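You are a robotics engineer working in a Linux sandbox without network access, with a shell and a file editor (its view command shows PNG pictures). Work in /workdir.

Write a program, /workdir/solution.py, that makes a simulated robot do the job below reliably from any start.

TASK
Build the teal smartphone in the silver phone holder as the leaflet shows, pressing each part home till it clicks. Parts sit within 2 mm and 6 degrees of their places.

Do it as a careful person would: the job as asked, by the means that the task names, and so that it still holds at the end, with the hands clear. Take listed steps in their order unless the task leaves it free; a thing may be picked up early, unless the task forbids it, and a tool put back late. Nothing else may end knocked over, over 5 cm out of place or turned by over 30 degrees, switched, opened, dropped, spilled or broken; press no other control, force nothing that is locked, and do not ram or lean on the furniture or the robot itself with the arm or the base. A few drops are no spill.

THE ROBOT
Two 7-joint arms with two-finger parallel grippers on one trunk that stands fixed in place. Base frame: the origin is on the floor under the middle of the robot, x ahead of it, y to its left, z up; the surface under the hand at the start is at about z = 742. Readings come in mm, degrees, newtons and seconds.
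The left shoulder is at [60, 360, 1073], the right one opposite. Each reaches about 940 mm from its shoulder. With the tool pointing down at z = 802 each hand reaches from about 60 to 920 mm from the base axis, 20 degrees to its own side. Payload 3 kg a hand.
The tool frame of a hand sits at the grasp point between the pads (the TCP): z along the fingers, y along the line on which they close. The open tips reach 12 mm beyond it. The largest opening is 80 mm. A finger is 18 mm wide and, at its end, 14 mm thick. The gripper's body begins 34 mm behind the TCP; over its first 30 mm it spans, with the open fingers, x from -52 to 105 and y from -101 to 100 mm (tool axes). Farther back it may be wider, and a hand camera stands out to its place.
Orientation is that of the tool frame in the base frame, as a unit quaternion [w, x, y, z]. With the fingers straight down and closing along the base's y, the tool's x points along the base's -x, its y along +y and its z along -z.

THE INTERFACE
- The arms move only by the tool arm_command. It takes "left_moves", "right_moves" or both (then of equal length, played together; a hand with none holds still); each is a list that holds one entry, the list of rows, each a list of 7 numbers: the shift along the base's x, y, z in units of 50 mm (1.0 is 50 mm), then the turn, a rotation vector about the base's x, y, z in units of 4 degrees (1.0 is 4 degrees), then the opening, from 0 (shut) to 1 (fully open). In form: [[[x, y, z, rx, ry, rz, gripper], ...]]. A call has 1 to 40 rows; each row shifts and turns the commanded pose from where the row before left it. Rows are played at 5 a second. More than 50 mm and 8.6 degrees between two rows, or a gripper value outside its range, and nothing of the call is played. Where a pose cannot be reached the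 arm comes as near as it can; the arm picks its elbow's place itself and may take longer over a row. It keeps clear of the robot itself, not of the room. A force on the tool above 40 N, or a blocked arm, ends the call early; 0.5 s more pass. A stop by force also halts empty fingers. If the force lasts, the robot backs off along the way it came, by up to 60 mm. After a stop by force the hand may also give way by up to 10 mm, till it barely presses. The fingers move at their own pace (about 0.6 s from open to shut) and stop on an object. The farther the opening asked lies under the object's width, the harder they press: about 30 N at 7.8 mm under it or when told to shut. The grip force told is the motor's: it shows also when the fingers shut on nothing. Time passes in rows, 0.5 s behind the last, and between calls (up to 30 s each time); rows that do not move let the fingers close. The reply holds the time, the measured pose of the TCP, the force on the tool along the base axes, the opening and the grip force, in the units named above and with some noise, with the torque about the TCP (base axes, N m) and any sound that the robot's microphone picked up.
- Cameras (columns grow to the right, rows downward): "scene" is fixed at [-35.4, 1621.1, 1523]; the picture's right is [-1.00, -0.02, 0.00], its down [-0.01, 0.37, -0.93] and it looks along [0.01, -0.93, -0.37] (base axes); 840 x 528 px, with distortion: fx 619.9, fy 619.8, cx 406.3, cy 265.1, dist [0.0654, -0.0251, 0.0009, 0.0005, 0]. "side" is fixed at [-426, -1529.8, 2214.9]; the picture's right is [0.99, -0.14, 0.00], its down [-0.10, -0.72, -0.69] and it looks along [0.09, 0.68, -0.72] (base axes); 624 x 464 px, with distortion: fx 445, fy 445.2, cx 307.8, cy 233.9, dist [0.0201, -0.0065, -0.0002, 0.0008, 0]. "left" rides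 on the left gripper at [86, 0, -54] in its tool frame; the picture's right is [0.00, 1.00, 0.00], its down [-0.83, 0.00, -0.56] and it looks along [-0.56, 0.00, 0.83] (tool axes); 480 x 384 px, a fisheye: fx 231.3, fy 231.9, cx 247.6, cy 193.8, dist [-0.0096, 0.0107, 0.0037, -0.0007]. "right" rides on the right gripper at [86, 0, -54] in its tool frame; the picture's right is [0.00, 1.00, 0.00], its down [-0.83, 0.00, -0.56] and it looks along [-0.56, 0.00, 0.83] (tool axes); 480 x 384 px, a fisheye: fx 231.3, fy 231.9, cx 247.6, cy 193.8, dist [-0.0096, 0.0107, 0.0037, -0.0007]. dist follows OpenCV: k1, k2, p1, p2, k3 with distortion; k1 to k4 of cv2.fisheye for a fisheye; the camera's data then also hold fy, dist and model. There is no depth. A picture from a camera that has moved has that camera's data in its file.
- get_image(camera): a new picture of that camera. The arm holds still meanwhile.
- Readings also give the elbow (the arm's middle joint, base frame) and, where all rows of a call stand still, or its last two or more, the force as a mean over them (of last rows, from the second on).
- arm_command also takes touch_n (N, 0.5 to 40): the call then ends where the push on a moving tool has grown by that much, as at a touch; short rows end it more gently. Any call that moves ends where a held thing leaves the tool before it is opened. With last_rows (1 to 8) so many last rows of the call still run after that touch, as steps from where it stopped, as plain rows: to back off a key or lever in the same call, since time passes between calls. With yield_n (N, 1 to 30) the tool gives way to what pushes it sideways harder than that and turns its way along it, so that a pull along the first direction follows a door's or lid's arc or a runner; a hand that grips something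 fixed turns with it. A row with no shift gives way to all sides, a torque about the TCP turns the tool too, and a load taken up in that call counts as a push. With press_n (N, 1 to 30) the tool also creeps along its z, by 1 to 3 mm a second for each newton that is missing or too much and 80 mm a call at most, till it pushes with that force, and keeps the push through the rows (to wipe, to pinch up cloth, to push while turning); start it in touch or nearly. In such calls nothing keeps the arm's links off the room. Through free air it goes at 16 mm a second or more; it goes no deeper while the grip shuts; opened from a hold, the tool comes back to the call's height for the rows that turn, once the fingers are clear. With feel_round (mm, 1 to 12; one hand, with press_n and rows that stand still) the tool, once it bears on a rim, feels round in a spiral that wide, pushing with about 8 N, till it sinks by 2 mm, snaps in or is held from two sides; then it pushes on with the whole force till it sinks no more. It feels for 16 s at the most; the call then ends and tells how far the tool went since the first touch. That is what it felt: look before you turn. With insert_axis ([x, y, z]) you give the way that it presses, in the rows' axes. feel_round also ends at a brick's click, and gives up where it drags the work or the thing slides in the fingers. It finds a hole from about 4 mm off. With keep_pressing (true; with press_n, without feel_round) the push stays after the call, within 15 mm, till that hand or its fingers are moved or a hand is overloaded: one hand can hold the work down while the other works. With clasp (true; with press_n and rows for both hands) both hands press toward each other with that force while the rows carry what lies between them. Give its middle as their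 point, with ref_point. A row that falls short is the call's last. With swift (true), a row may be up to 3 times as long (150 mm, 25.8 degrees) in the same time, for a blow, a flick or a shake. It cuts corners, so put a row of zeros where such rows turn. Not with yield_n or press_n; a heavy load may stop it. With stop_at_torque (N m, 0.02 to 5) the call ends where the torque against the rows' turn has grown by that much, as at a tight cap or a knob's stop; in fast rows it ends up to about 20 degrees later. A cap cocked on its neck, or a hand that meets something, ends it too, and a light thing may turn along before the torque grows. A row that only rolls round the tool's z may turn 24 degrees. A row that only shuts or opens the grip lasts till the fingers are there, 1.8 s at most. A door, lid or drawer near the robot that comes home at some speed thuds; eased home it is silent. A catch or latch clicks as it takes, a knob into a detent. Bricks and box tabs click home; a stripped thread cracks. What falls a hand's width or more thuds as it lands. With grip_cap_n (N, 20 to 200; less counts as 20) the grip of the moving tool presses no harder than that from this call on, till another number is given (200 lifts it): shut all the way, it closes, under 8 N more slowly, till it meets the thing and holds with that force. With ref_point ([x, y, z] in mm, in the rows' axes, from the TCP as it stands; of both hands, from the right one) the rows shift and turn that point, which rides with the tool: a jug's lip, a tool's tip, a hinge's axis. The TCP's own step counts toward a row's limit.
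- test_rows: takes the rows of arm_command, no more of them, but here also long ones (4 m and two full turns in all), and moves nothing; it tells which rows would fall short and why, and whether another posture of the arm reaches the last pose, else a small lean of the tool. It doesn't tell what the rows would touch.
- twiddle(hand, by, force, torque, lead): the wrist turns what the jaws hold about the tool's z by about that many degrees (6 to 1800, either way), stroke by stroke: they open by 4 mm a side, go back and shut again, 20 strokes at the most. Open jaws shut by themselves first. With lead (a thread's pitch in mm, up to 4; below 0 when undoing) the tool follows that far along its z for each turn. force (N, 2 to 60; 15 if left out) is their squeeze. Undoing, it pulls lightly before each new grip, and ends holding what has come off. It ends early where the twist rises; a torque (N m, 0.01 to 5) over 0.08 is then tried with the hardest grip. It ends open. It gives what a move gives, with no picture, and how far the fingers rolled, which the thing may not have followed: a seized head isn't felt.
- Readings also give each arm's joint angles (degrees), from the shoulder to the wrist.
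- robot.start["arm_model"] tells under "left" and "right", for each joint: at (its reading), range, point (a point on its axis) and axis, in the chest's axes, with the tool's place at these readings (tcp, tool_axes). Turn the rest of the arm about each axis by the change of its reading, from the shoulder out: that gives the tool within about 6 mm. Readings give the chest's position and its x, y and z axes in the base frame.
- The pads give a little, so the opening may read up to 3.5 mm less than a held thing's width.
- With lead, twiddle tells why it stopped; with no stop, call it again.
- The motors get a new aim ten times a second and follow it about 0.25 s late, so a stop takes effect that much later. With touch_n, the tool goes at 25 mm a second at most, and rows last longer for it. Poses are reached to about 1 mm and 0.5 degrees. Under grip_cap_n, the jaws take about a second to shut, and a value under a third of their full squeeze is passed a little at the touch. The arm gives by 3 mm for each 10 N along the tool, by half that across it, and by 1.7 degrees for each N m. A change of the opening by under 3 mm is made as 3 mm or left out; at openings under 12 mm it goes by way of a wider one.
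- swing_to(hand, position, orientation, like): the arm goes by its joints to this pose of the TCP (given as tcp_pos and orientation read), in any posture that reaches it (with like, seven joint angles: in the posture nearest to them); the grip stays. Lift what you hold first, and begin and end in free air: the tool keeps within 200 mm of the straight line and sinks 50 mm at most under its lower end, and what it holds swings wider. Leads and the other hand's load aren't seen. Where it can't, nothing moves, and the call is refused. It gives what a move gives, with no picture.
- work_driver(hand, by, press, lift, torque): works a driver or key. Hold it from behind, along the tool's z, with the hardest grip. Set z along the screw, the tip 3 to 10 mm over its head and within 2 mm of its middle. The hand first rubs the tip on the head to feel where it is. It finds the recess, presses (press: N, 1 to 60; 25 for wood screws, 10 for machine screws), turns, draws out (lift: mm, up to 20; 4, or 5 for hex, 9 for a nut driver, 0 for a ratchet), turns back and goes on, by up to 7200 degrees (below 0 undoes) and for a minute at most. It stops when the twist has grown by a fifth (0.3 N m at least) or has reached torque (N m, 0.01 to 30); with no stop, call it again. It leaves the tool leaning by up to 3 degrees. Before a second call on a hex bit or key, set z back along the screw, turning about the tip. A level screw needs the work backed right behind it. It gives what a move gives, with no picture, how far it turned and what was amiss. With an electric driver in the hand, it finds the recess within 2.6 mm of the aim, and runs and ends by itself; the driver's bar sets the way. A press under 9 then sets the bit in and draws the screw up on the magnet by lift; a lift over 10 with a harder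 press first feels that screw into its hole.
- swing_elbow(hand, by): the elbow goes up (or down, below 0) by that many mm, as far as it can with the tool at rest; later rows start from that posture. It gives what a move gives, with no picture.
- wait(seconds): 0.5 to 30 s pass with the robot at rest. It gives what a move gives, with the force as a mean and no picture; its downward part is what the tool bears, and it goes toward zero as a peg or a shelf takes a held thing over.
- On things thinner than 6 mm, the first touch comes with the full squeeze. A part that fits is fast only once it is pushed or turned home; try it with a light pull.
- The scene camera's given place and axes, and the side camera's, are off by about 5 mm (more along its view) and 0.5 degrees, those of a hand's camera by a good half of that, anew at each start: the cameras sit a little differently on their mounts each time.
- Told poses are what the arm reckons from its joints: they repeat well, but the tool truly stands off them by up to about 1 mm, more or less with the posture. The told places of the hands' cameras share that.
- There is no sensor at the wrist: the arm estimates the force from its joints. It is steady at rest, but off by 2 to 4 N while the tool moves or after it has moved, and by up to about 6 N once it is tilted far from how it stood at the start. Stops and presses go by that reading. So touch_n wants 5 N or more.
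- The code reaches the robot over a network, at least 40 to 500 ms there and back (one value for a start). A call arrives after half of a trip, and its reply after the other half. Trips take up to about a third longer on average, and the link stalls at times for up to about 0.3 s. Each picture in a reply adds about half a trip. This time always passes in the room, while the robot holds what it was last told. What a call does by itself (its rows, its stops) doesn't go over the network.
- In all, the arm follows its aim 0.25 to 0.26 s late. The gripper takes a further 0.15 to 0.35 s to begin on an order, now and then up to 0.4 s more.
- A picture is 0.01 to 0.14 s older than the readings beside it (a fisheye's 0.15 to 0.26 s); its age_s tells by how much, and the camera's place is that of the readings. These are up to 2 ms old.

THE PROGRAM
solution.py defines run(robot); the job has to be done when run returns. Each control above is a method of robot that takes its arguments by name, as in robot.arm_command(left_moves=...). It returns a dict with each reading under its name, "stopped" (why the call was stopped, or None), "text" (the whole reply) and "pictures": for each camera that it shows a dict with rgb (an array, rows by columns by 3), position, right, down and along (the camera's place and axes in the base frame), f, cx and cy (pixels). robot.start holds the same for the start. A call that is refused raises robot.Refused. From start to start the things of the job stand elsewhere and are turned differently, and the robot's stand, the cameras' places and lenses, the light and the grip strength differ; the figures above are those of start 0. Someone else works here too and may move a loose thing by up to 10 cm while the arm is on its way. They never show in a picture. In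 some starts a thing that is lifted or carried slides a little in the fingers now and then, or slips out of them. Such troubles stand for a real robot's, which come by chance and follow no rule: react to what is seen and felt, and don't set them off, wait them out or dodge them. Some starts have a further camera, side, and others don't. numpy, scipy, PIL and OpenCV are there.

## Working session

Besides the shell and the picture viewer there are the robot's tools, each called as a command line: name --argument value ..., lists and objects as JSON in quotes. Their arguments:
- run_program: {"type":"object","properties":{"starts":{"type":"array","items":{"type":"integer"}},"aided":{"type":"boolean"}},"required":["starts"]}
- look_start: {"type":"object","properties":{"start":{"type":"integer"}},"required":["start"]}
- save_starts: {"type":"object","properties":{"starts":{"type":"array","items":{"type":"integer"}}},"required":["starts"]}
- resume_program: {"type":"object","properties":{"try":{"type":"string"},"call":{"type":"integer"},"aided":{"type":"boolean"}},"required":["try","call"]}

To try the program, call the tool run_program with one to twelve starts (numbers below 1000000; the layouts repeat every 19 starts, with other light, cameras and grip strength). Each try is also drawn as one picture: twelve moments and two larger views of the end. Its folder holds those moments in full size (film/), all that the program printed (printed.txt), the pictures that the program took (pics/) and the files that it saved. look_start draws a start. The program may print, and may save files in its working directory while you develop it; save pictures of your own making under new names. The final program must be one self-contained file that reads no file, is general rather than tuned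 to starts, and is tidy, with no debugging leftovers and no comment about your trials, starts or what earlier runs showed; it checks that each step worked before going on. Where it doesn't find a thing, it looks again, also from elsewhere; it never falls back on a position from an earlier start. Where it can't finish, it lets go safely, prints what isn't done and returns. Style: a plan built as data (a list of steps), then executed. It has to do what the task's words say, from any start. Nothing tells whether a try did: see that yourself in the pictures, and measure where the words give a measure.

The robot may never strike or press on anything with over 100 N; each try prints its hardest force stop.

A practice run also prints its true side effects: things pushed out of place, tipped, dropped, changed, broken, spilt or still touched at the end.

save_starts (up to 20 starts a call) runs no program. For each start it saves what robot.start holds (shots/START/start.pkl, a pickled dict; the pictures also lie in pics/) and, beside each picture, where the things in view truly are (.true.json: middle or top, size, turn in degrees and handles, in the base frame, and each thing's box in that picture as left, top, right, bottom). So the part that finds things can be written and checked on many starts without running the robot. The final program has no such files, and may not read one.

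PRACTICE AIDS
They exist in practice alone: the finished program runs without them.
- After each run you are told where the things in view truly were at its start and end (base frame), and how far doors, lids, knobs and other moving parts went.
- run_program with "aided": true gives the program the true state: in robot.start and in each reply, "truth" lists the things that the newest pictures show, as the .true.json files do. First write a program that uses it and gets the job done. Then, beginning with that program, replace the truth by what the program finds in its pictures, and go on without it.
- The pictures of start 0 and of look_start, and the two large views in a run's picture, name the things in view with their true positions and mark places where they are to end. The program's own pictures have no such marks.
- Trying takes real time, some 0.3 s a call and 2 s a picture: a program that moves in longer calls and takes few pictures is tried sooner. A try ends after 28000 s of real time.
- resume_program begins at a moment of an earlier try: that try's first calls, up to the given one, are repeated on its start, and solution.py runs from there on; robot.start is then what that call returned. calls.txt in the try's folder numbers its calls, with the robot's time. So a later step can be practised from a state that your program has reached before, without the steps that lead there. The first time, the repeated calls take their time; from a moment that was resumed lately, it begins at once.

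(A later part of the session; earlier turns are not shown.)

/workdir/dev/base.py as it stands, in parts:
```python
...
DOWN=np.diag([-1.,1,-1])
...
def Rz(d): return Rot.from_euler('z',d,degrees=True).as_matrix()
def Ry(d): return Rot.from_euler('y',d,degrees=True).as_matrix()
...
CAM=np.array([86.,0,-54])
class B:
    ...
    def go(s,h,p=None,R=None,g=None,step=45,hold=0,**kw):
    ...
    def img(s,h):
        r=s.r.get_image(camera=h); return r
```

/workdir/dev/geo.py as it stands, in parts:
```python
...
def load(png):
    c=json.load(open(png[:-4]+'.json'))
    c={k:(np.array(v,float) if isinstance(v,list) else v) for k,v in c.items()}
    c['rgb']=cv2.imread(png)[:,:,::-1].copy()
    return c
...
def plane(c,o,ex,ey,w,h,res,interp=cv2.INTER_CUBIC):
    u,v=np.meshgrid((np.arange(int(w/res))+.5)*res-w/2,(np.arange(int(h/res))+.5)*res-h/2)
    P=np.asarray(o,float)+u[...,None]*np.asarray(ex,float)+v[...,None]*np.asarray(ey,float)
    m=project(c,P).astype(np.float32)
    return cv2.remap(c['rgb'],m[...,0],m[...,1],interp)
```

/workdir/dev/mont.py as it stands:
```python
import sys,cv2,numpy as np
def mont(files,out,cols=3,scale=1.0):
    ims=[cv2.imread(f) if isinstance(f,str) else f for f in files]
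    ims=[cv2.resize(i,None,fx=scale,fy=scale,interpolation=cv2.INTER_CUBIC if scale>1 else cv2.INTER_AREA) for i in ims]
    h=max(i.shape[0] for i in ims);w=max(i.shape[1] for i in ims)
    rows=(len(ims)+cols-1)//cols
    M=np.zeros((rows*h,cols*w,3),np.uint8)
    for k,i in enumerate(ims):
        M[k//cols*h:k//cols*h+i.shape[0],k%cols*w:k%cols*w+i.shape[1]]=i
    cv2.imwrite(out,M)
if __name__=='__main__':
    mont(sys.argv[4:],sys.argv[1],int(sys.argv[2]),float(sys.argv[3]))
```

run_program --starts '[0]' --aided true

```text
start 0: the program ran to its end; ended at 23 s after 25 calls; force stops 0; side effects: none; picture: runs/002_start0/film.png
truly, at the start (base frame, mm): phone frame middle [537.0, 46.0, 745.0], turned -97.0 degrees; main board middle [718.0, 179.0, 756.0], turned -106.0 degrees; charging board middle [566.0, 235.0, 745.0], turned 33.0 degrees; processor shield middle [515.0, -375.0, 744.0], turned -106.0 degrees; radio shield middle [669.0, -393.0, 744.0], turned -179.0 degrees; earpiece middle [647.0, -242.0, 745.0], turned 136.0 degrees; main camera middle [757.0, -155.0, 745.0], turned 26.0 degrees; wide camera middle [555.0, -247.0, 745.0], turned -16.0 degrees; zoom camera middle [609.0, -263.0, 745.0], turned -68.0 degrees; loudspeaker middle [467.0, -417.0, 745.0], turned -18.0 degrees; vibration unit middle [531.0, -307.0, 744.0], turned -51.0 degrees; headphone port middle [477.0, -24.0, 745.0], turned 63.0 degrees; slim battery middle [743.0, 265.0, 756.0], turned -106.0 degrees; back cover middle [508.0, 150.0, 748.0], turned -100.0 degrees; lens cap middle [511.0, -189.0, 744.0], turned -142.0 degrees; lens cap middle [556.0, -383.0, 744.0], turned 98.0 degrees
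truly, at the end (base frame, mm): phone frame middle [537.0, 46.0, 745.0], turned -97.0 degrees; main board middle [718.0, 179.0, 756.0], turned -106.0 degrees; charging board middle [566.0, 235.0, 745.0], turned 33.0 degrees; processor shield middle [515.0, -375.0, 744.0], turned -106.0 degrees; radio shield middle [669.0, -393.0, 744.0], turned -179.0 degrees; earpiece middle [647.0, -242.0, 745.0], turned 136.0 degrees; main camera middle [757.0, -155.0, 745.0], turned 26.0 degrees; wide camera middle [555.0, -247.0, 745.0], turned -16.0 degrees; zoom camera middle [609.0, -263.0, 745.0], turned -68.0 degrees; loudspeaker middle [467.0, -417.0, 745.0], turned -18.0 degrees; vibration unit middle [531.0, -307.0, 744.0], turned -51.0 degrees; headphone port middle [477.0, -24.0, 745.0], turned 63.0 degrees; slim battery middle [743.0, 265.0, 756.0], turned -106.0 degrees; back cover middle [508.0, 150.0, 748.0], turned -100.0 degrees; lens cap middle [511.0, -189.0, 744.0], turned -142.0 degrees; lens cap middle [556.0, -383.0, 744.0], turned 98.0 degrees
ight_torque: [0.05, 0.0, 0.05]
right_grip_width: 79.9
right_finger_force: 0.1
right_joint angles: [4.4, -4.1, 2.1, 129.3, 0.2, 54.8, 6.4]
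right_elbow: [119.0, -352.0, 1393.9]
left joints allow a turn about the tool's z of: [260.0, -120.0]
chest position: [0.3, 0.1, 1073.2]
chest axes: [[1.0, 0.0001, -0.0003], [-0.0001, 1.0, 0.0001], [0.0003, -0.0001, 1.0]]
right go [ 922.2 -260.  1015.7] err [-0.9 -0.1 -0.8] [0.06 0.04 0.25] None [] 4.3 [1.4, -0.1, -1.4] 79.9
['stopped', 'text', 'taken', 'truth', 'pictures'] 0.8448596000671387
right go [ 875.4 -260.   938.8] err [0.3  0.6  1.16] [ 0.05 -0.41 -0.22] None [] 5.9 [0.4, 0.7, -0.8] 79.9
['stopped', 'text', 'taken', 'truth', 'pictures'] 0.905226469039917
right go [ 828.6 -260.   862. ] err [-0.7   0.1  -0.18] [-0.39  0.18  0.15] None [] 7.6 [0.6, -0.4, -1.1] 79.9
['stopped', 'text', 'taken', 'truth', 'pictures'] 0.5879974365234375
right go [ 828.6 -160.   862. ] err [-0.1  -0.5   0.22] [0.09 0.4  0.14] None [] 9.5 [1.5, -0.2, -1.1] 79.9
['stopped', 'text', 'taken', 'truth', 'pictures'] 0.606999397277832
right go [ 875.4 -160.   938.8] err [0.5  0.3  0.76] [ 0.19  0.04 -0.31] None [] 11.1 [0.0, -0.1, -1.0] 79.9
['stopped', 'text', 'taken', 'truth', 'pictures'] 0.9008760452270508
right go [ 922.2 -160.  1015.7] err [-5.4 -0.8 -8.1] [ 0.22 -0.29  0.05] None [] 13.0 [1.3, 1.1, -1.4] 79.9
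['stopped', 'text', 'taken', 'truth', 'pictures'] 0.6857213973999023
right go [ 922.2  -60.  1015.7] err [ -6.3 -95.7  -7.4] [ 0.11 -0.18  0.02] None [] 14.3 [1.2, -0.2, -1.1] 79.9
['stopped', 'text', 'taken', 'truth', 'pictures'] 0.6567733287811279
right go [875.4 -60.  938.8] err [ 0.5  -0.3  -0.24] [ 0.   -0.29  0.  ] None [] 16.2 [1.6, -0.7, -0.7] 79.9
['stopped', 'text', 'taken', 'truth', 'pictures'] 1.054666519165039
right go [828.6 -60.  862. ] err [-0.7   0.    0.62] [-0.25  0.18  0.06] None [] 18.0 [1.8, -1.2, -0.4] 79.9
['stopped', 'text', 'taken', 'truth', 'pictures'] 0.7743759155273438
right go [828.6  40.  862. ] err [-0.3   0.8  -0.68] [0.11 0.04 0.02] None [] 19.9 [1.4, -0.2, -1.6] 79.9
['stopped', 'text', 'taken', 'truth', 'pictures'] 0.8560440540313721
right go [875.4  40.  938.8] err [-34.    -0.9  -55.54] [ 0.14  0.18 -0.09] None [] 21.3 [1.4, 0.2, -0.7] 79.9
['stopped', 'text', 'taken', 'truth', 'pictures'] 1.1479461193084717
right go [ 922.2   40.  1015.7] err [ -81.1   -0.8 -129.2] [ 0.14 -0.07 -0.09] None [] 22.6 [0.6, -0.8, -0.9] 79.9
['stopped', 'text', 'taken', 'truth', 'pictures'] 0.6972441673278809
taken
```

```bash
cd /workdir; ls -R runs/002_start0 | head -80; head -30 runs/002_start0/printed.txt; cat runs/002_start0/calls.txt | head -8; ls pics
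```

```text
runs/002_start0:
calls.txt
film
film.png
pics
printed.txt
solution.py

runs/002_start0/film:
00_0s.png
01_0s.png
02_6s.png
03_6s.png
04_11s.png
05_11s.png
06_16s.png
07_16s.png
08_21s.png
09_21s.png
10_23s.png
11_23s.png

runs/002_start0/pics:
000_left.json
000_left.png
000_right.json
000_right.png
000_scene.json
000_scene.png
000_side.json
000_side.png
003_right.json
003_right.png
006_right.json
006_right.png
008_right.json
008_right.png
010_right.json
010_right.png
013_right.json
013_right.png
015_right.json
015_right.png
017_right.json
017_right.png
020_right.json
020_right.png
022_right.json
022_right.png
024_right.json
024_right.png
027_right.json
027_right.png
029_right.json
029_right.png
left go [ 500.  330. 1090.] err [-0.3 -0.5 -0.7] [-0.23 -0.11 -0.  ] None [] 1.7 [1.2, -1.1, -1.2] 79.9
clock: 1.7
left_tcp_pos: [499.7, 329.5, 1089.3]
left_orientation: [0.002, -0.001, 1.0, -0.002]
left_force: [1.2, -1.1, -1.2]
left_torque: [0.11, 0.03, 0.01]
left_grip_width: 79.9
left_finger_force: 0.1
left_joint angles: [7.1, -19.5, -3.0, 136.7, -0.9, 62.5, 4.8]
left_elbow: [32.8, 368.1, 1397.9]
right_tcp_pos: [565.9, -301.7, 1033.1]
right_orientation: [0.0, 0.0, 1.0, 0.0]
right_force: [1.4, -0.5, -1.0]
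right_torque: [0.05, 0.0, 0.05]
right_grip_width: 79.9
right_finger_force: 0.1
right_joint angles: [4.4, -4.1, 2.1, 129.3, 0.2, 54.8, 6.4]
right_elbow: [119.0, -352.0, 1393.9]
left joints allow a turn about the tool's z of: [260.0, -120.0]
chest position: [0.3, 0.1, 1073.2]
chest axes: [[1.0, 0.0001, -0.0003], [-0.0001, 1.0, 0.0001], [0.0003, -0.0001, 1.0]]
right go [ 922.2 -260.  1015.7] err [-0.9 -0.1 -0.8] [0.06 0.04 0.25] None [] 4.3 [1.4, -0.1, -1.4] 79.9
['stopped', 'text', 'taken', 'truth', 'pictures'] 0.8448596000671387
right go [ 875.4 -260.   938.8] err [0.3  0.6  1.16] [ 0.05 -0.41 -0.22] None [] 5.9 [0.4, 0.7, -0.8] 79.9
['stopped', 'text', 'taken', 'truth', 'pictures'] 0.905226469039917
right go [ 828.6 -260.   862. ] err [-0.7   0.1  -0.18] [-0.39  0.18  0.15] None [] 7.6 [0.6, -0.4, -1.1] 79.9
['stopped', 'text', 'taken', 'truth', 'pictures'] 0.5879974365234375
right go [ 828.6 -160.   862. ] err [-0.1  -0.5   0.22] [0.09 0.4  0.14] None [] 9.5 [1.5, -0.2, -1.1] 79.9
['stopped', 'text', 'taken', 'truth', 'pictures'] 0.606999397277832
right go [ 875.4 -160.   938.8] err [0.5  0.3  0.76] [ 0.19  0.04 -0.31] None [] 11.1 [0.0, -0.1, -1.0] 79.9
1 1.7 s arm_command
2 4.3 s arm_command
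3 4.6 s get_image
4 5.9 s arm_command
5 6.1 s get_image
6 7.6 s arm_command
7 7.9 s get_image
8 9.5 s arm_command
```

```bash
cd /workdir/dev; python3 - <<'E'
from geo import *
import glob
from mont import mont
up=np.array([.52,0,.854]); o=np.array([811,-105,742.])+up*150
fs=sorted(glob.glob('../runs/002_start0/pics/0*_right.png'))[1:]
ims=[]
for f in fs:
    c=load(f); 
    ims.append(cv2.rotate(c['rgb'][:,:,::-1],cv2.ROTATE_180))
mont(ims,'../v/a.png',4,1)
E
```

```text
(no output)
```

View /workdir/v/a.png

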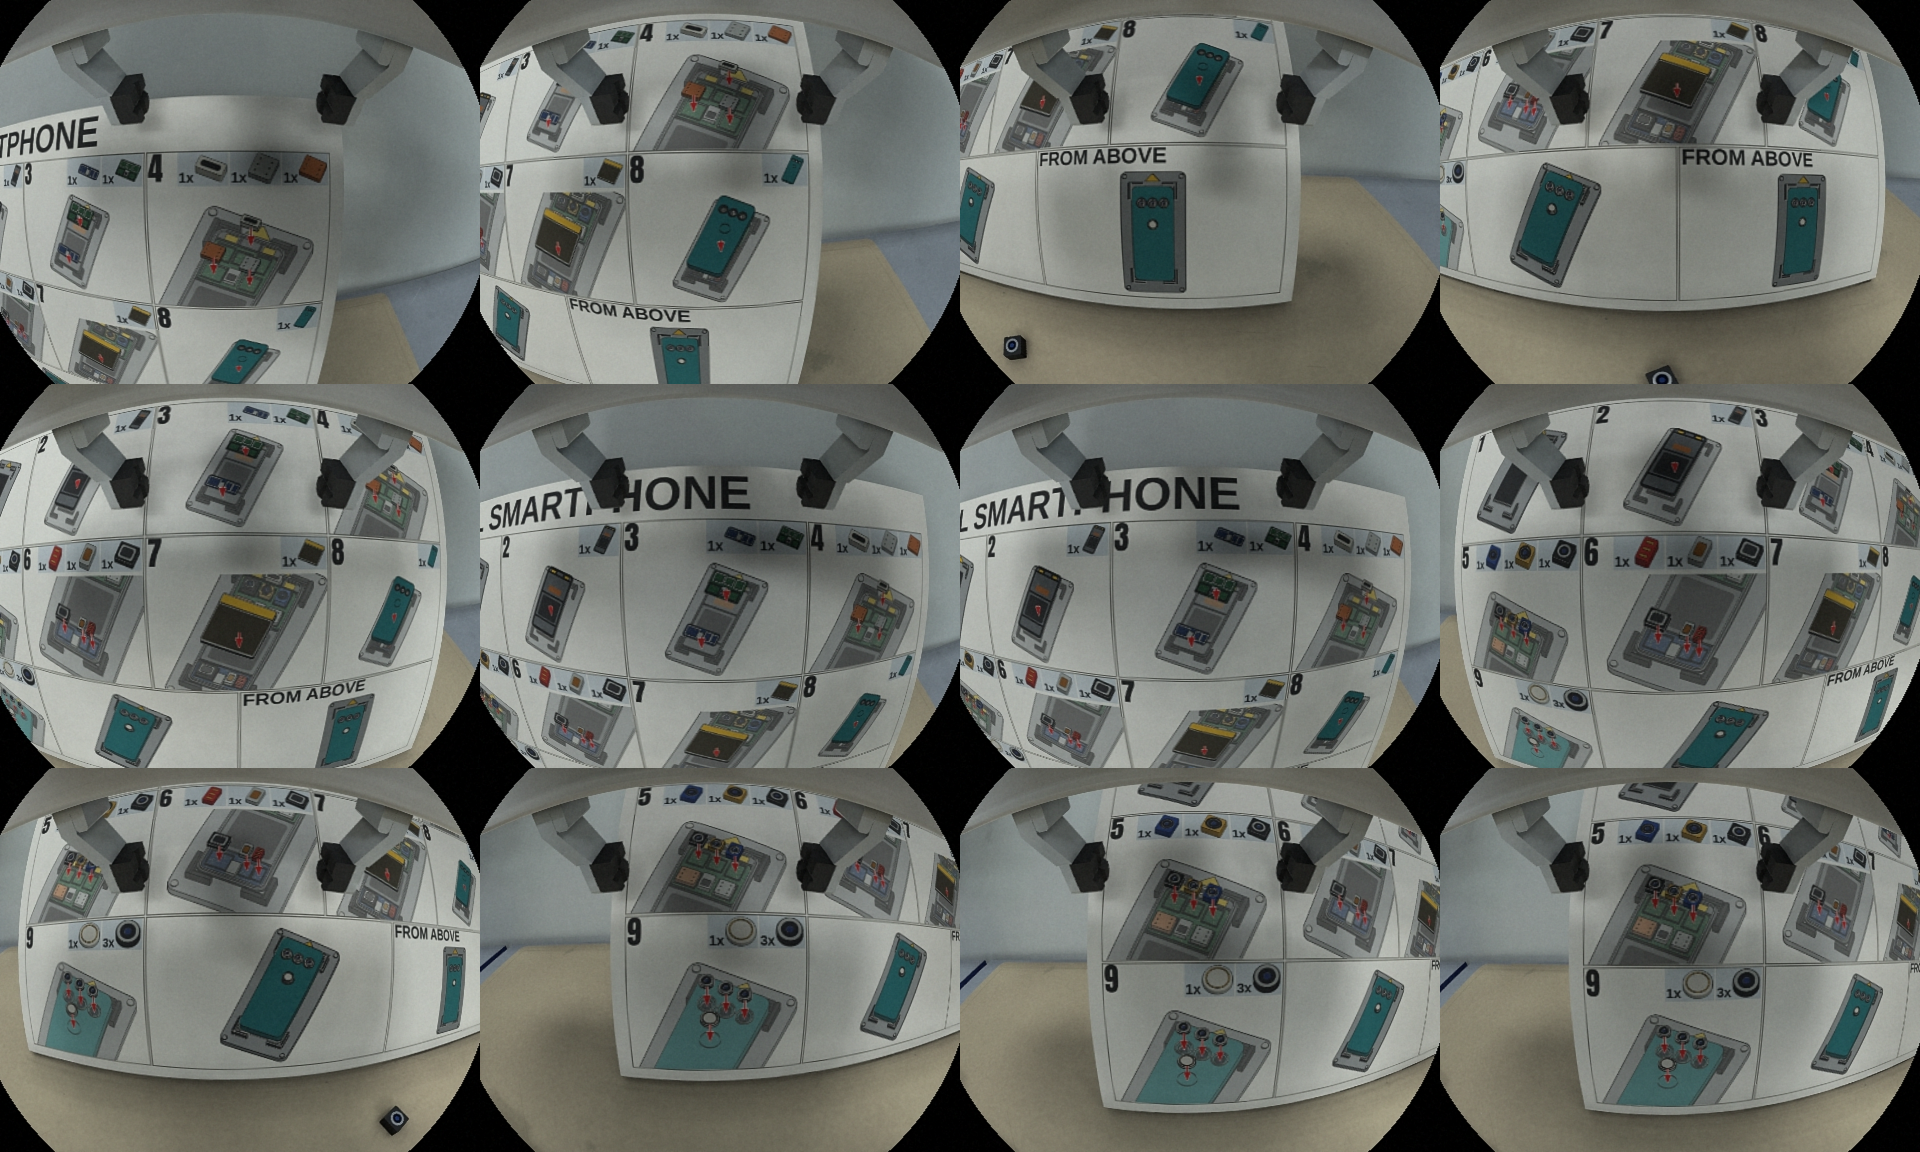

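```bash
cd /workdir/dev; python3 - <<'E'
from geo import *
import glob
from mont import mont
up=np.array([.52,0,.854]); o=np.array([811,-105,742.])
fs=sorted(glob.glob('../runs/002_start0/pics/0*_right.png'))[1:]
def view(i,u,v,w=130,h=110):
    c=load(fs[i]); im=plane(c,o+up*v+[0,-u,0],[0,-1,0],-up,w,h,0.16,cv2.INTER_LANCZOS4)
    return np.clip(im[:,:,::-1]*1.6,0,255).astype(np.uint8)
mont([view(7,-50,225),view(5,55,225),view(0,155,225),view(10,-155,135)],'../v/a.png',2,1)
mont([view(7,-50,135),view(4,55,135),view(9,-155,50),view(2,130,50)],'../v/b.png',2,1)
E
```

```text
(no output)
```

View /workdir/v/a.png

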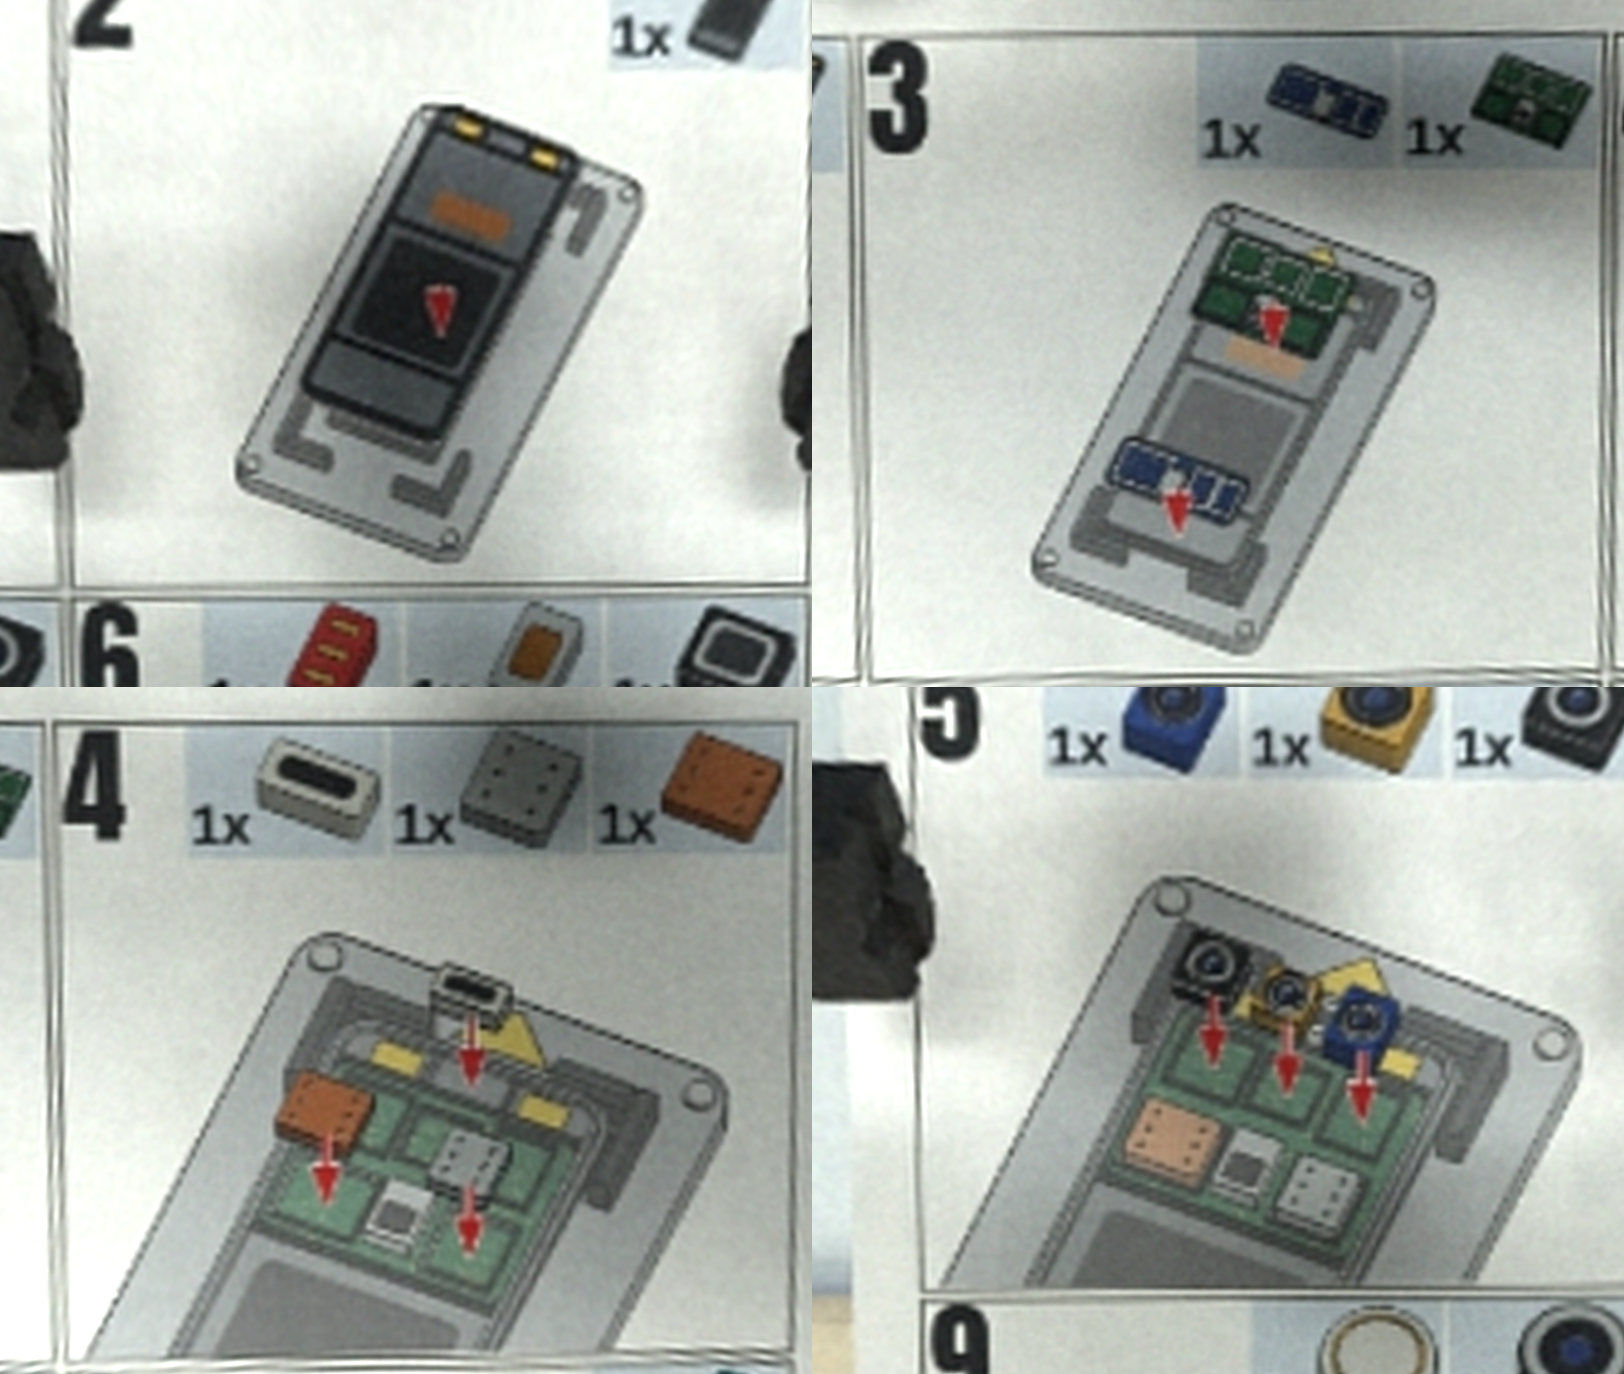

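View /workdir/v/b.png

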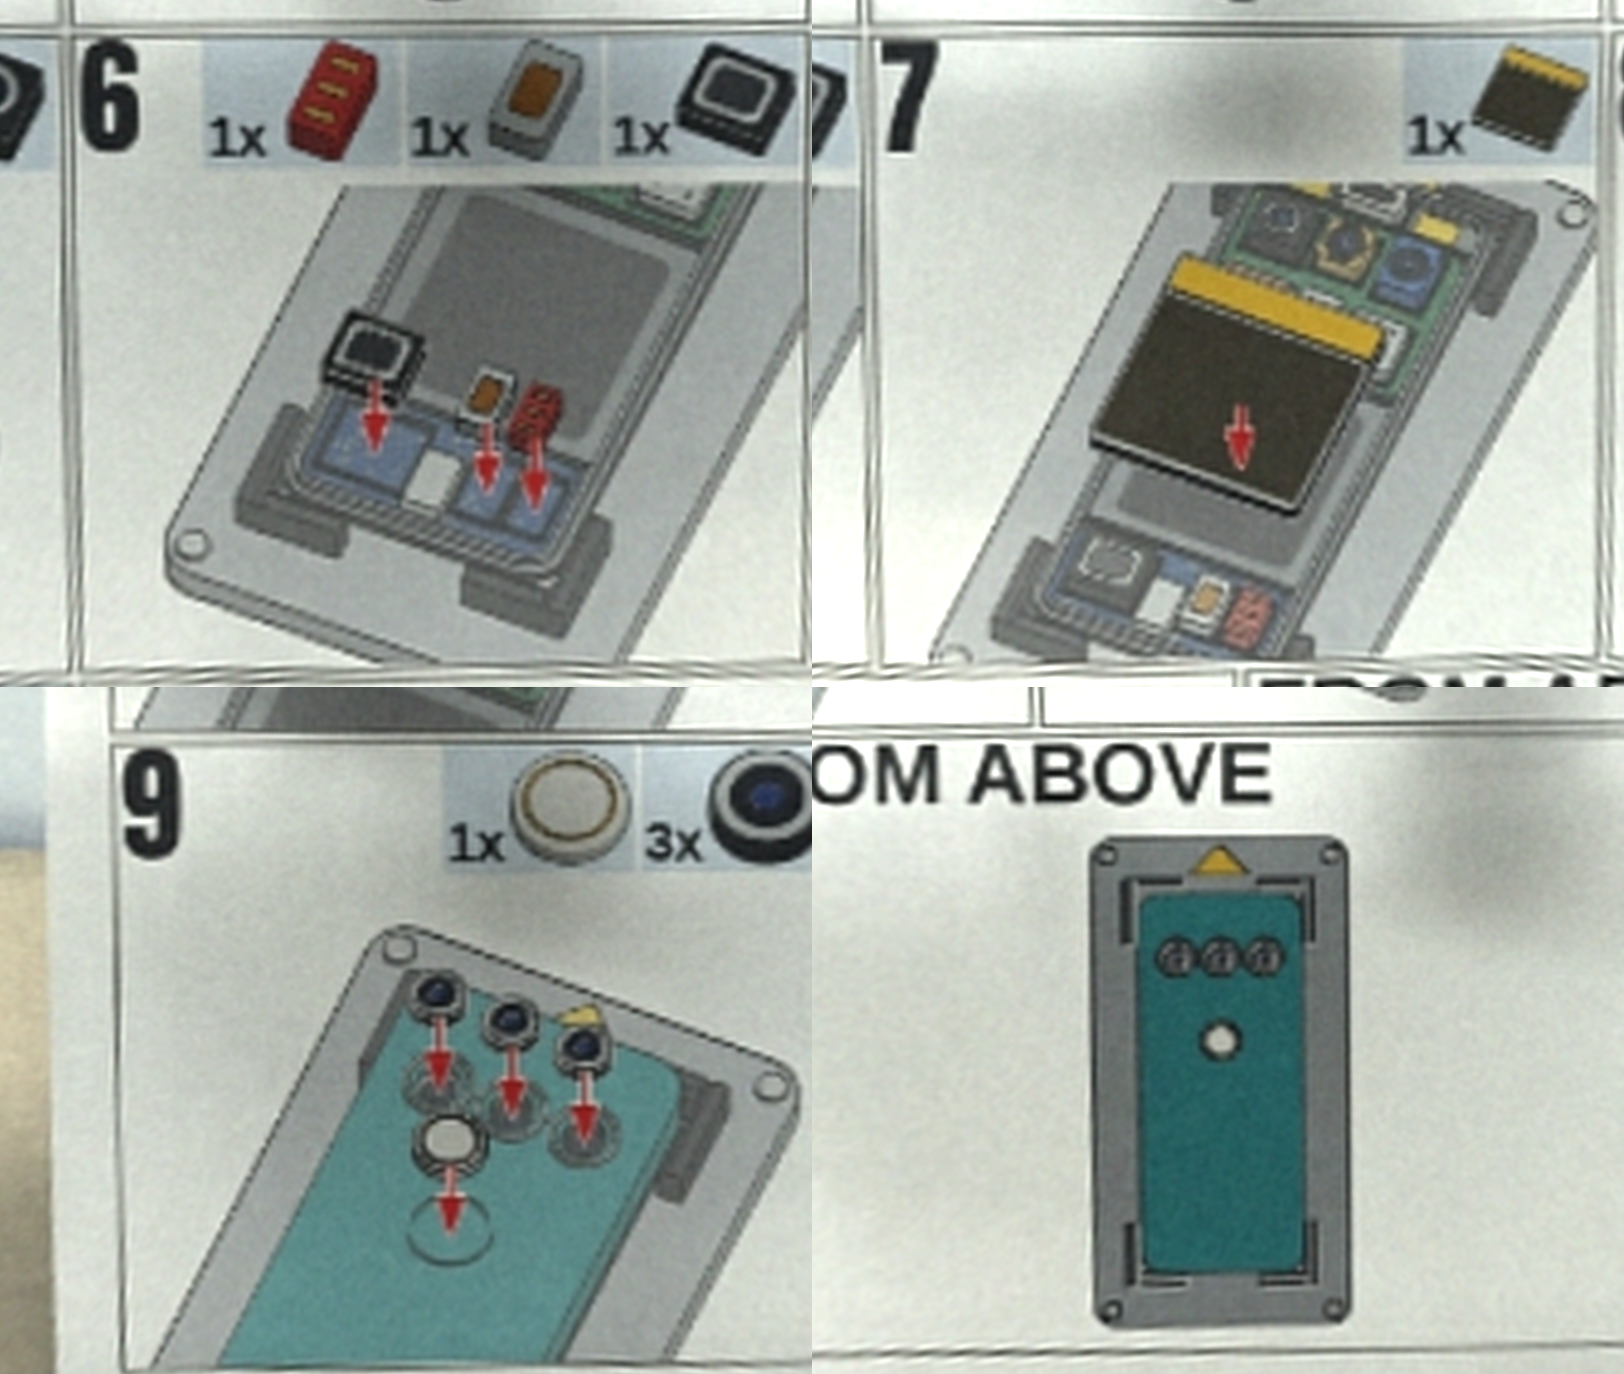

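```bash
cd /workdir; cat > dev/e2.py <<'E'
def run(robot):
    b=B(robot)
    T={}
    for t in robot.start['truth']: print(t)
    V=Ry(34.3)@DOWN
    b.go('right',[500,-420,1000])
    def shots(h,name,p,hs=135,yaws=(0,)):
        p=np.array(p,float)
        for y in yaws:
            R=Rz(y)@V
            b.go(h,p+[0,0,hs]-R@CAM,R,hold=2); r=b.img(h); print('PIC',name,r['taken'],[ (t['name'],t['centre'],t['yaw']) for t in r['truth']])
    for n,p in (('bat',(743,265,756)),('main',(718,179,756)),('chg',(566,235,745)),('cover',(508,150,750)),('frame',(537,46,745)),('hold1',(580,-70,750)),('hold2',(680,-60,750))):
        shots('left',n,p)
    b.go('left',[500,300,900],DOWN)
    for n,p in (('a',(467,-417,745)),('b',(535,-380,745)),('c',(540,-280,745)),('d',(620,-255,745)),('e',(660,-380,745)),('f',(511,-189,745)),('g',(477,-24,745)),('h',(740,-155,745))):
        shots('right',n,p)
E
cat dev/base.py dev/e2.py > solution.py
```

```text
(no output)
```

run_program --starts '[0]' --aided true

```text
start 0: the program ran to its end; ended at 38 s after 32 calls; force stops 0; side effects: none; picture: runs/003_start0/film.png
truly, at the start (base frame, mm): phone frame middle [537.0, 46.0, 745.0], turned -97.0 degrees; main board middle [718.0, 179.0, 756.0], turned -106.0 degrees; charging board middle [566.0, 235.0, 745.0], turned 33.0 degrees; processor shield middle [515.0, -375.0, 744.0], turned -106.0 degrees; radio shield middle [669.0, -393.0, 744.0], turned -179.0 degrees; earpiece middle [647.0, -242.0, 745.0], turned 136.0 degrees; main camera middle [757.0, -155.0, 745.0], turned 26.0 degrees; wide camera middle [555.0, -247.0, 745.0], turned -16.0 degrees; zoom camera middle [609.0, -263.0, 745.0], turned -68.0 degrees; loudspeaker middle [467.0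, -417.0, 745.0], turned -18.0 degrees; vibration unit middle [531.0, -307.0, 744.0], turned -51.0 degrees; headphone port middle [477.0, -24.0, 745.0], turned 63.0 degrees; slim battery middle [743.0, 265.0, 756.0], turned -106.0 degrees; back cover middle [508.0, 150.0, 748.0], turned -100.0 degrees; lens cap middle [511.0, -189.0, 744.0], turned -142.0 degrees; lens cap middle [556.0, -383.0, 744.0], turned 98.0 degrees
truly, at the end (base frame, mm): phone frame middle [537.0, 46.0, 745.0], turned -97.0 degrees; main board middle [718.0, 179.0, 756.0], turned -106.0 degrees; charging board middle [566.0, 235.0, 745.0], turned 33.0 degrees; processor shield middle [515.0, -375.0, 744.0], turned -106.0 degrees; radio shield middle [669.0, -393.0, 744.0], turned -179.0 degrees; earpiece middle [647.0, -242.0, 745.0], turned 136.0 degrees; main camera middle [757.0, -155.0, 745.0], turned 26.0 degrees; wide camera middle [555.0, -247.0, 745.0], turned -16.0 degrees; zoom camera middle [609.0, -263.0, 745.0], turned -68.0 degrees; vibration unit middle [531.0, -307.0, 744.0], turned -51.0 degrees; headphone port middle [477.0, -24.0, 745.0], turned 63.0 degrees; slim battery middle [743.0, 265.0, 756.0], turned -106.0 degrees; back cover middle [508.0, 150.0, 748.0], turned -100.0 degrees; lens cap middle [511.0, -189.0, 744.0], turned -142.0 degrees; lens cap middle [556.0, -383.0, 744.0], turned 98.0 degrees; lens cap middle [688.0, -3.0, 744.0], turned 85.0 degrees
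 -97.0), ('main board', [718.0, 179.0, 756.0], -106.0), ('charging board', [566.0, 235.0, 745.0], 33.0), ('processor shield', [515.0, -375.0, 744.0], -106.0), ('earpiece', [647.0, -242.0, 745.0], 136.0), ('wide camera', [555.0, -247.0, 745.0], -16.0), ('zoom camera', [609.0, -263.0, 745.0], -68.0), ('vibration unit', [531.0, -307.0, 744.0], -51.0), ('headphone port', [477.0, -24.0, 745.0], 63.0), ('slim battery', [743.0, 265.0, 756.0], -106.0), ('back cover', [508.0, 150.0, 748.0], -100.0), ('lens cap', [511.0, -189.0, 744.0], -142.0), ('lens cap', [556.0, -383.0, 744.0], 98.0), ('lens cap', [688.0, -3.0, 744.0], 85.0), ('fingerprint reader', [652.0, -357.0, 744.0], -26.0), ('dust brush', [665.0, 475.0, 793.0], -90.0)]
right go [517.6 -24.  786.9] err [ 0.49  0.1  -0.63] [-0.21 -0.   -0.29] None [] 35.1 [0.8, -0.9, -1.6] 79.9
PIC g  [('phone frame', [537.0, 46.0, 745.0], -97.0), ('main board', [718.0, 179.0, 756.0], -106.0), ('charging board', [566.0, 235.0, 745.0], 33.0), ('processor shield', [515.0, -375.0, 744.0], -106.0), ('earpiece', [647.0, -242.0, 745.0], 136.0), ('wide camera', [555.0, -247.0, 745.0], -16.0), ('zoom camera', [609.0, -263.0, 745.0], -68.0), ('vibration unit', [531.0, -307.0, 744.0], -51.0), ('headphone port', [477.0, -24.0, 745.0], 63.0), ('slim battery', [743.0, 265.0, 756.0], -106.0), ('back cover', [508.0, 150.0, 748.0], -100.0), ('lens cap', [511.0, -189.0, 744.0], -142.0), ('lens cap', [688.0, -3.0, 744.0], 85.0), ('fingerprint reader', [652.0, -357.0, 744.0], -26.0), ('dust brush', [665.0, 475.0, 793.0], -90.0), ('board rest', [718.0, 179.0, 747.0], -106.0)]
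right go [ 780.6 -155.   786.9] err [-86.91  41.8   -0.43] [ 0.07 -0.    0.22] None [] 37.6 [0.1, -0.8, -1.8] 79.9
PIC h  [('phone frame', [537.0, 46.0, 745.0], -97.0), ('main board', [718.0, 179.0, 756.0], -106.0), ('charging board', [566.0, 235.0, 745.0], 33.0), ('processor shield', [515.0, -375.0, 744.0], -106.0), ('radio shield', [669.0, -393.0, 744.0], -179.0), ('earpiece', [647.0, -242.0, 745.0], 136.0), ('main camera', [757.0, -155.0, 745.0], 26.0), ('wide camera', [555.0, -247.0, 745.0], -16.0), ('zoom camera', [609.0, -263.0, 745.0], -68.0), ('vibration unit', [531.0, -307.0, 744.0], -51.0), ('headphone port', [477.0, -24.0, 745.0], 63.0), ('slim battery', [743.0, 265.0, 756.0], -106.0), ('back cover', [508.0, 150.0, 748.0], -100.0), ('lens cap', [511.0, -189.0, 744.0], -142.0), ('lens cap', [556.0, -383.0, 744.0], 98.0), ('lens cap', [688.0, -3.0, 744.0], 85.0)]
```

```bash
cd /workdir; grep ' go ' runs/003_start0/printed.txt; cd dev; python3 - <<'E'
from geo import *
import glob
from mont import mont
fs=sorted(glob.glob('../runs/003_start0/pics/0*.png'))[4:]
print(fs)
ims=[load(f)['rgb'][:,:,::-1] for f in fs]
mont(ims[:7],'../v/a.png',3,1.4)
mont(ims[7:],'../v/b.png',3,1.4)
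E
```

```text
right go [ 500. -420. 1000.] err [-0.4  0.1 -0.7] [ 0.11 -0.11  0.11] None [] 1.5 [1.9, 0.0, -0.7] 79.9
left go [783.6 265.  797.9] err [-28.41 -21.2   60.07] [ 0.07 -7.23  0.22] None [] 3.9 [0.6, -0.2, -1.0] 79.9
left go [758.6 179.  797.9] err [-4.11 63.2  59.47] [ 0.14 -7.12  0.08] None [] 5.3 [2.3, -0.6, -2.7] 79.9
left go [606.6 235.  786.9] err [-0.61  0.   -0.03] [-0.22 -0.11  0.07] None [] 8.2 [3.4, -2.1, 0.0] 79.9
left go [548.6 150.  791.9] err [-0.01 -0.5   0.17] [-0.11  0.14  0.03] None [] 10.3 [2.3, 0.8, 0.7] 79.9
left go [577.6  46.  786.9] err [ 0.49  0.5  -0.23] [-0.11  0.14  0.03] None [] 12.5 [2.4, -0.7, 0.2] 79.9
left go [620.6 -70.  791.9] err [-4.81  9.9  -0.13] [ 0. -0.  0.] None [] 14.6 [1.6, -1.7, -0.6] 79.9
left go [720.6 -60.  791.9] err [-103.71    1.7    -0.13] [ 0. -0.  0.] None [] 15.9 [2.0, -1.6, -0.5] 79.9
left go [500. 300. 900.] err [-0.8 -0.8 -0.1] [ 0.34 -0.34  0.  ] None [] 19.7 [0.4, 2.2, -1.1] 79.9
right go [ 507.6 -417.   786.9] err [ 0.29 -0.6  -0.23] [0.   0.25 0.  ] None [] 21.8 [1.4, 0.0, -0.4] 79.9
right go [ 575.6 -380.   786.9] err [0.09 0.5  0.47] [ 0.11 -0.47 -0.03] None [] 23.8 [0.6, -0.9, -1.4] 79.9
right go [ 580.6 -280.   786.9] err [-0.71  0.1  -0.13] [-0.4   0.14 -0.12] None [] 25.9 [0.9, -1.3, -0.3] 79.9
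right go [ 660.6 -255.   786.9] err [ 0.29 -1.   -0.13] [ 0.19  0.03 -0.18] None [] 27.9 [0.7, -1.9, -1.1] 79.9
right go [ 700.6 -380.   786.9] err [-0.01  0.2   0.17] [ 0.11 -0.   -0.03] None [] 30.0 [1.8, 0.0, -0.4] 79.9
right go [ 551.6 -189.   786.9] err [ 0.19  0.4  -0.13] [ 0.03 -0.11  0.47] None [] 32.7 [1.9, -0.3, -0.9] 79.9
right go [517.6 -24.  786.9] err [ 0.49  0.1  -0.63] [-0.21 -0.   -0.29] None [] 35.1 [0.8, -0.9, -1.6] 79.9
right go [ 780.6 -155.   786.9] err [-86.91  41.8   -0.43] [ 0.07 -0.    0.22] None [] 37.6 [0.1, -0.8, -1.8] 79.9
['../runs/003_start0/pics/003_left.png', '../runs/003_start0/pics/006_left.png', '../runs/003_start0/pics/008_left.png', '../runs/003_start0/pics/011_left.png', '../runs/003_start0/pics/013_left.png', '../runs/003_start0/pics/015_left.png', '../runs/003_start0/pics/018_left.png', '../runs/003_start0/pics/022_right.png', '../runs/003_start0/pics/024_right.png', '../runs/003_start0/pics/026_right.png', '../runs/003_start0/pics/029_right.png', '../runs/003_start0/pics/031_right.png', '../runs/003_start0/pics/033_right.png', '../runs/003_start0/pics/036_right.png', '../runs/003_start0/pics/038_right.png']
```

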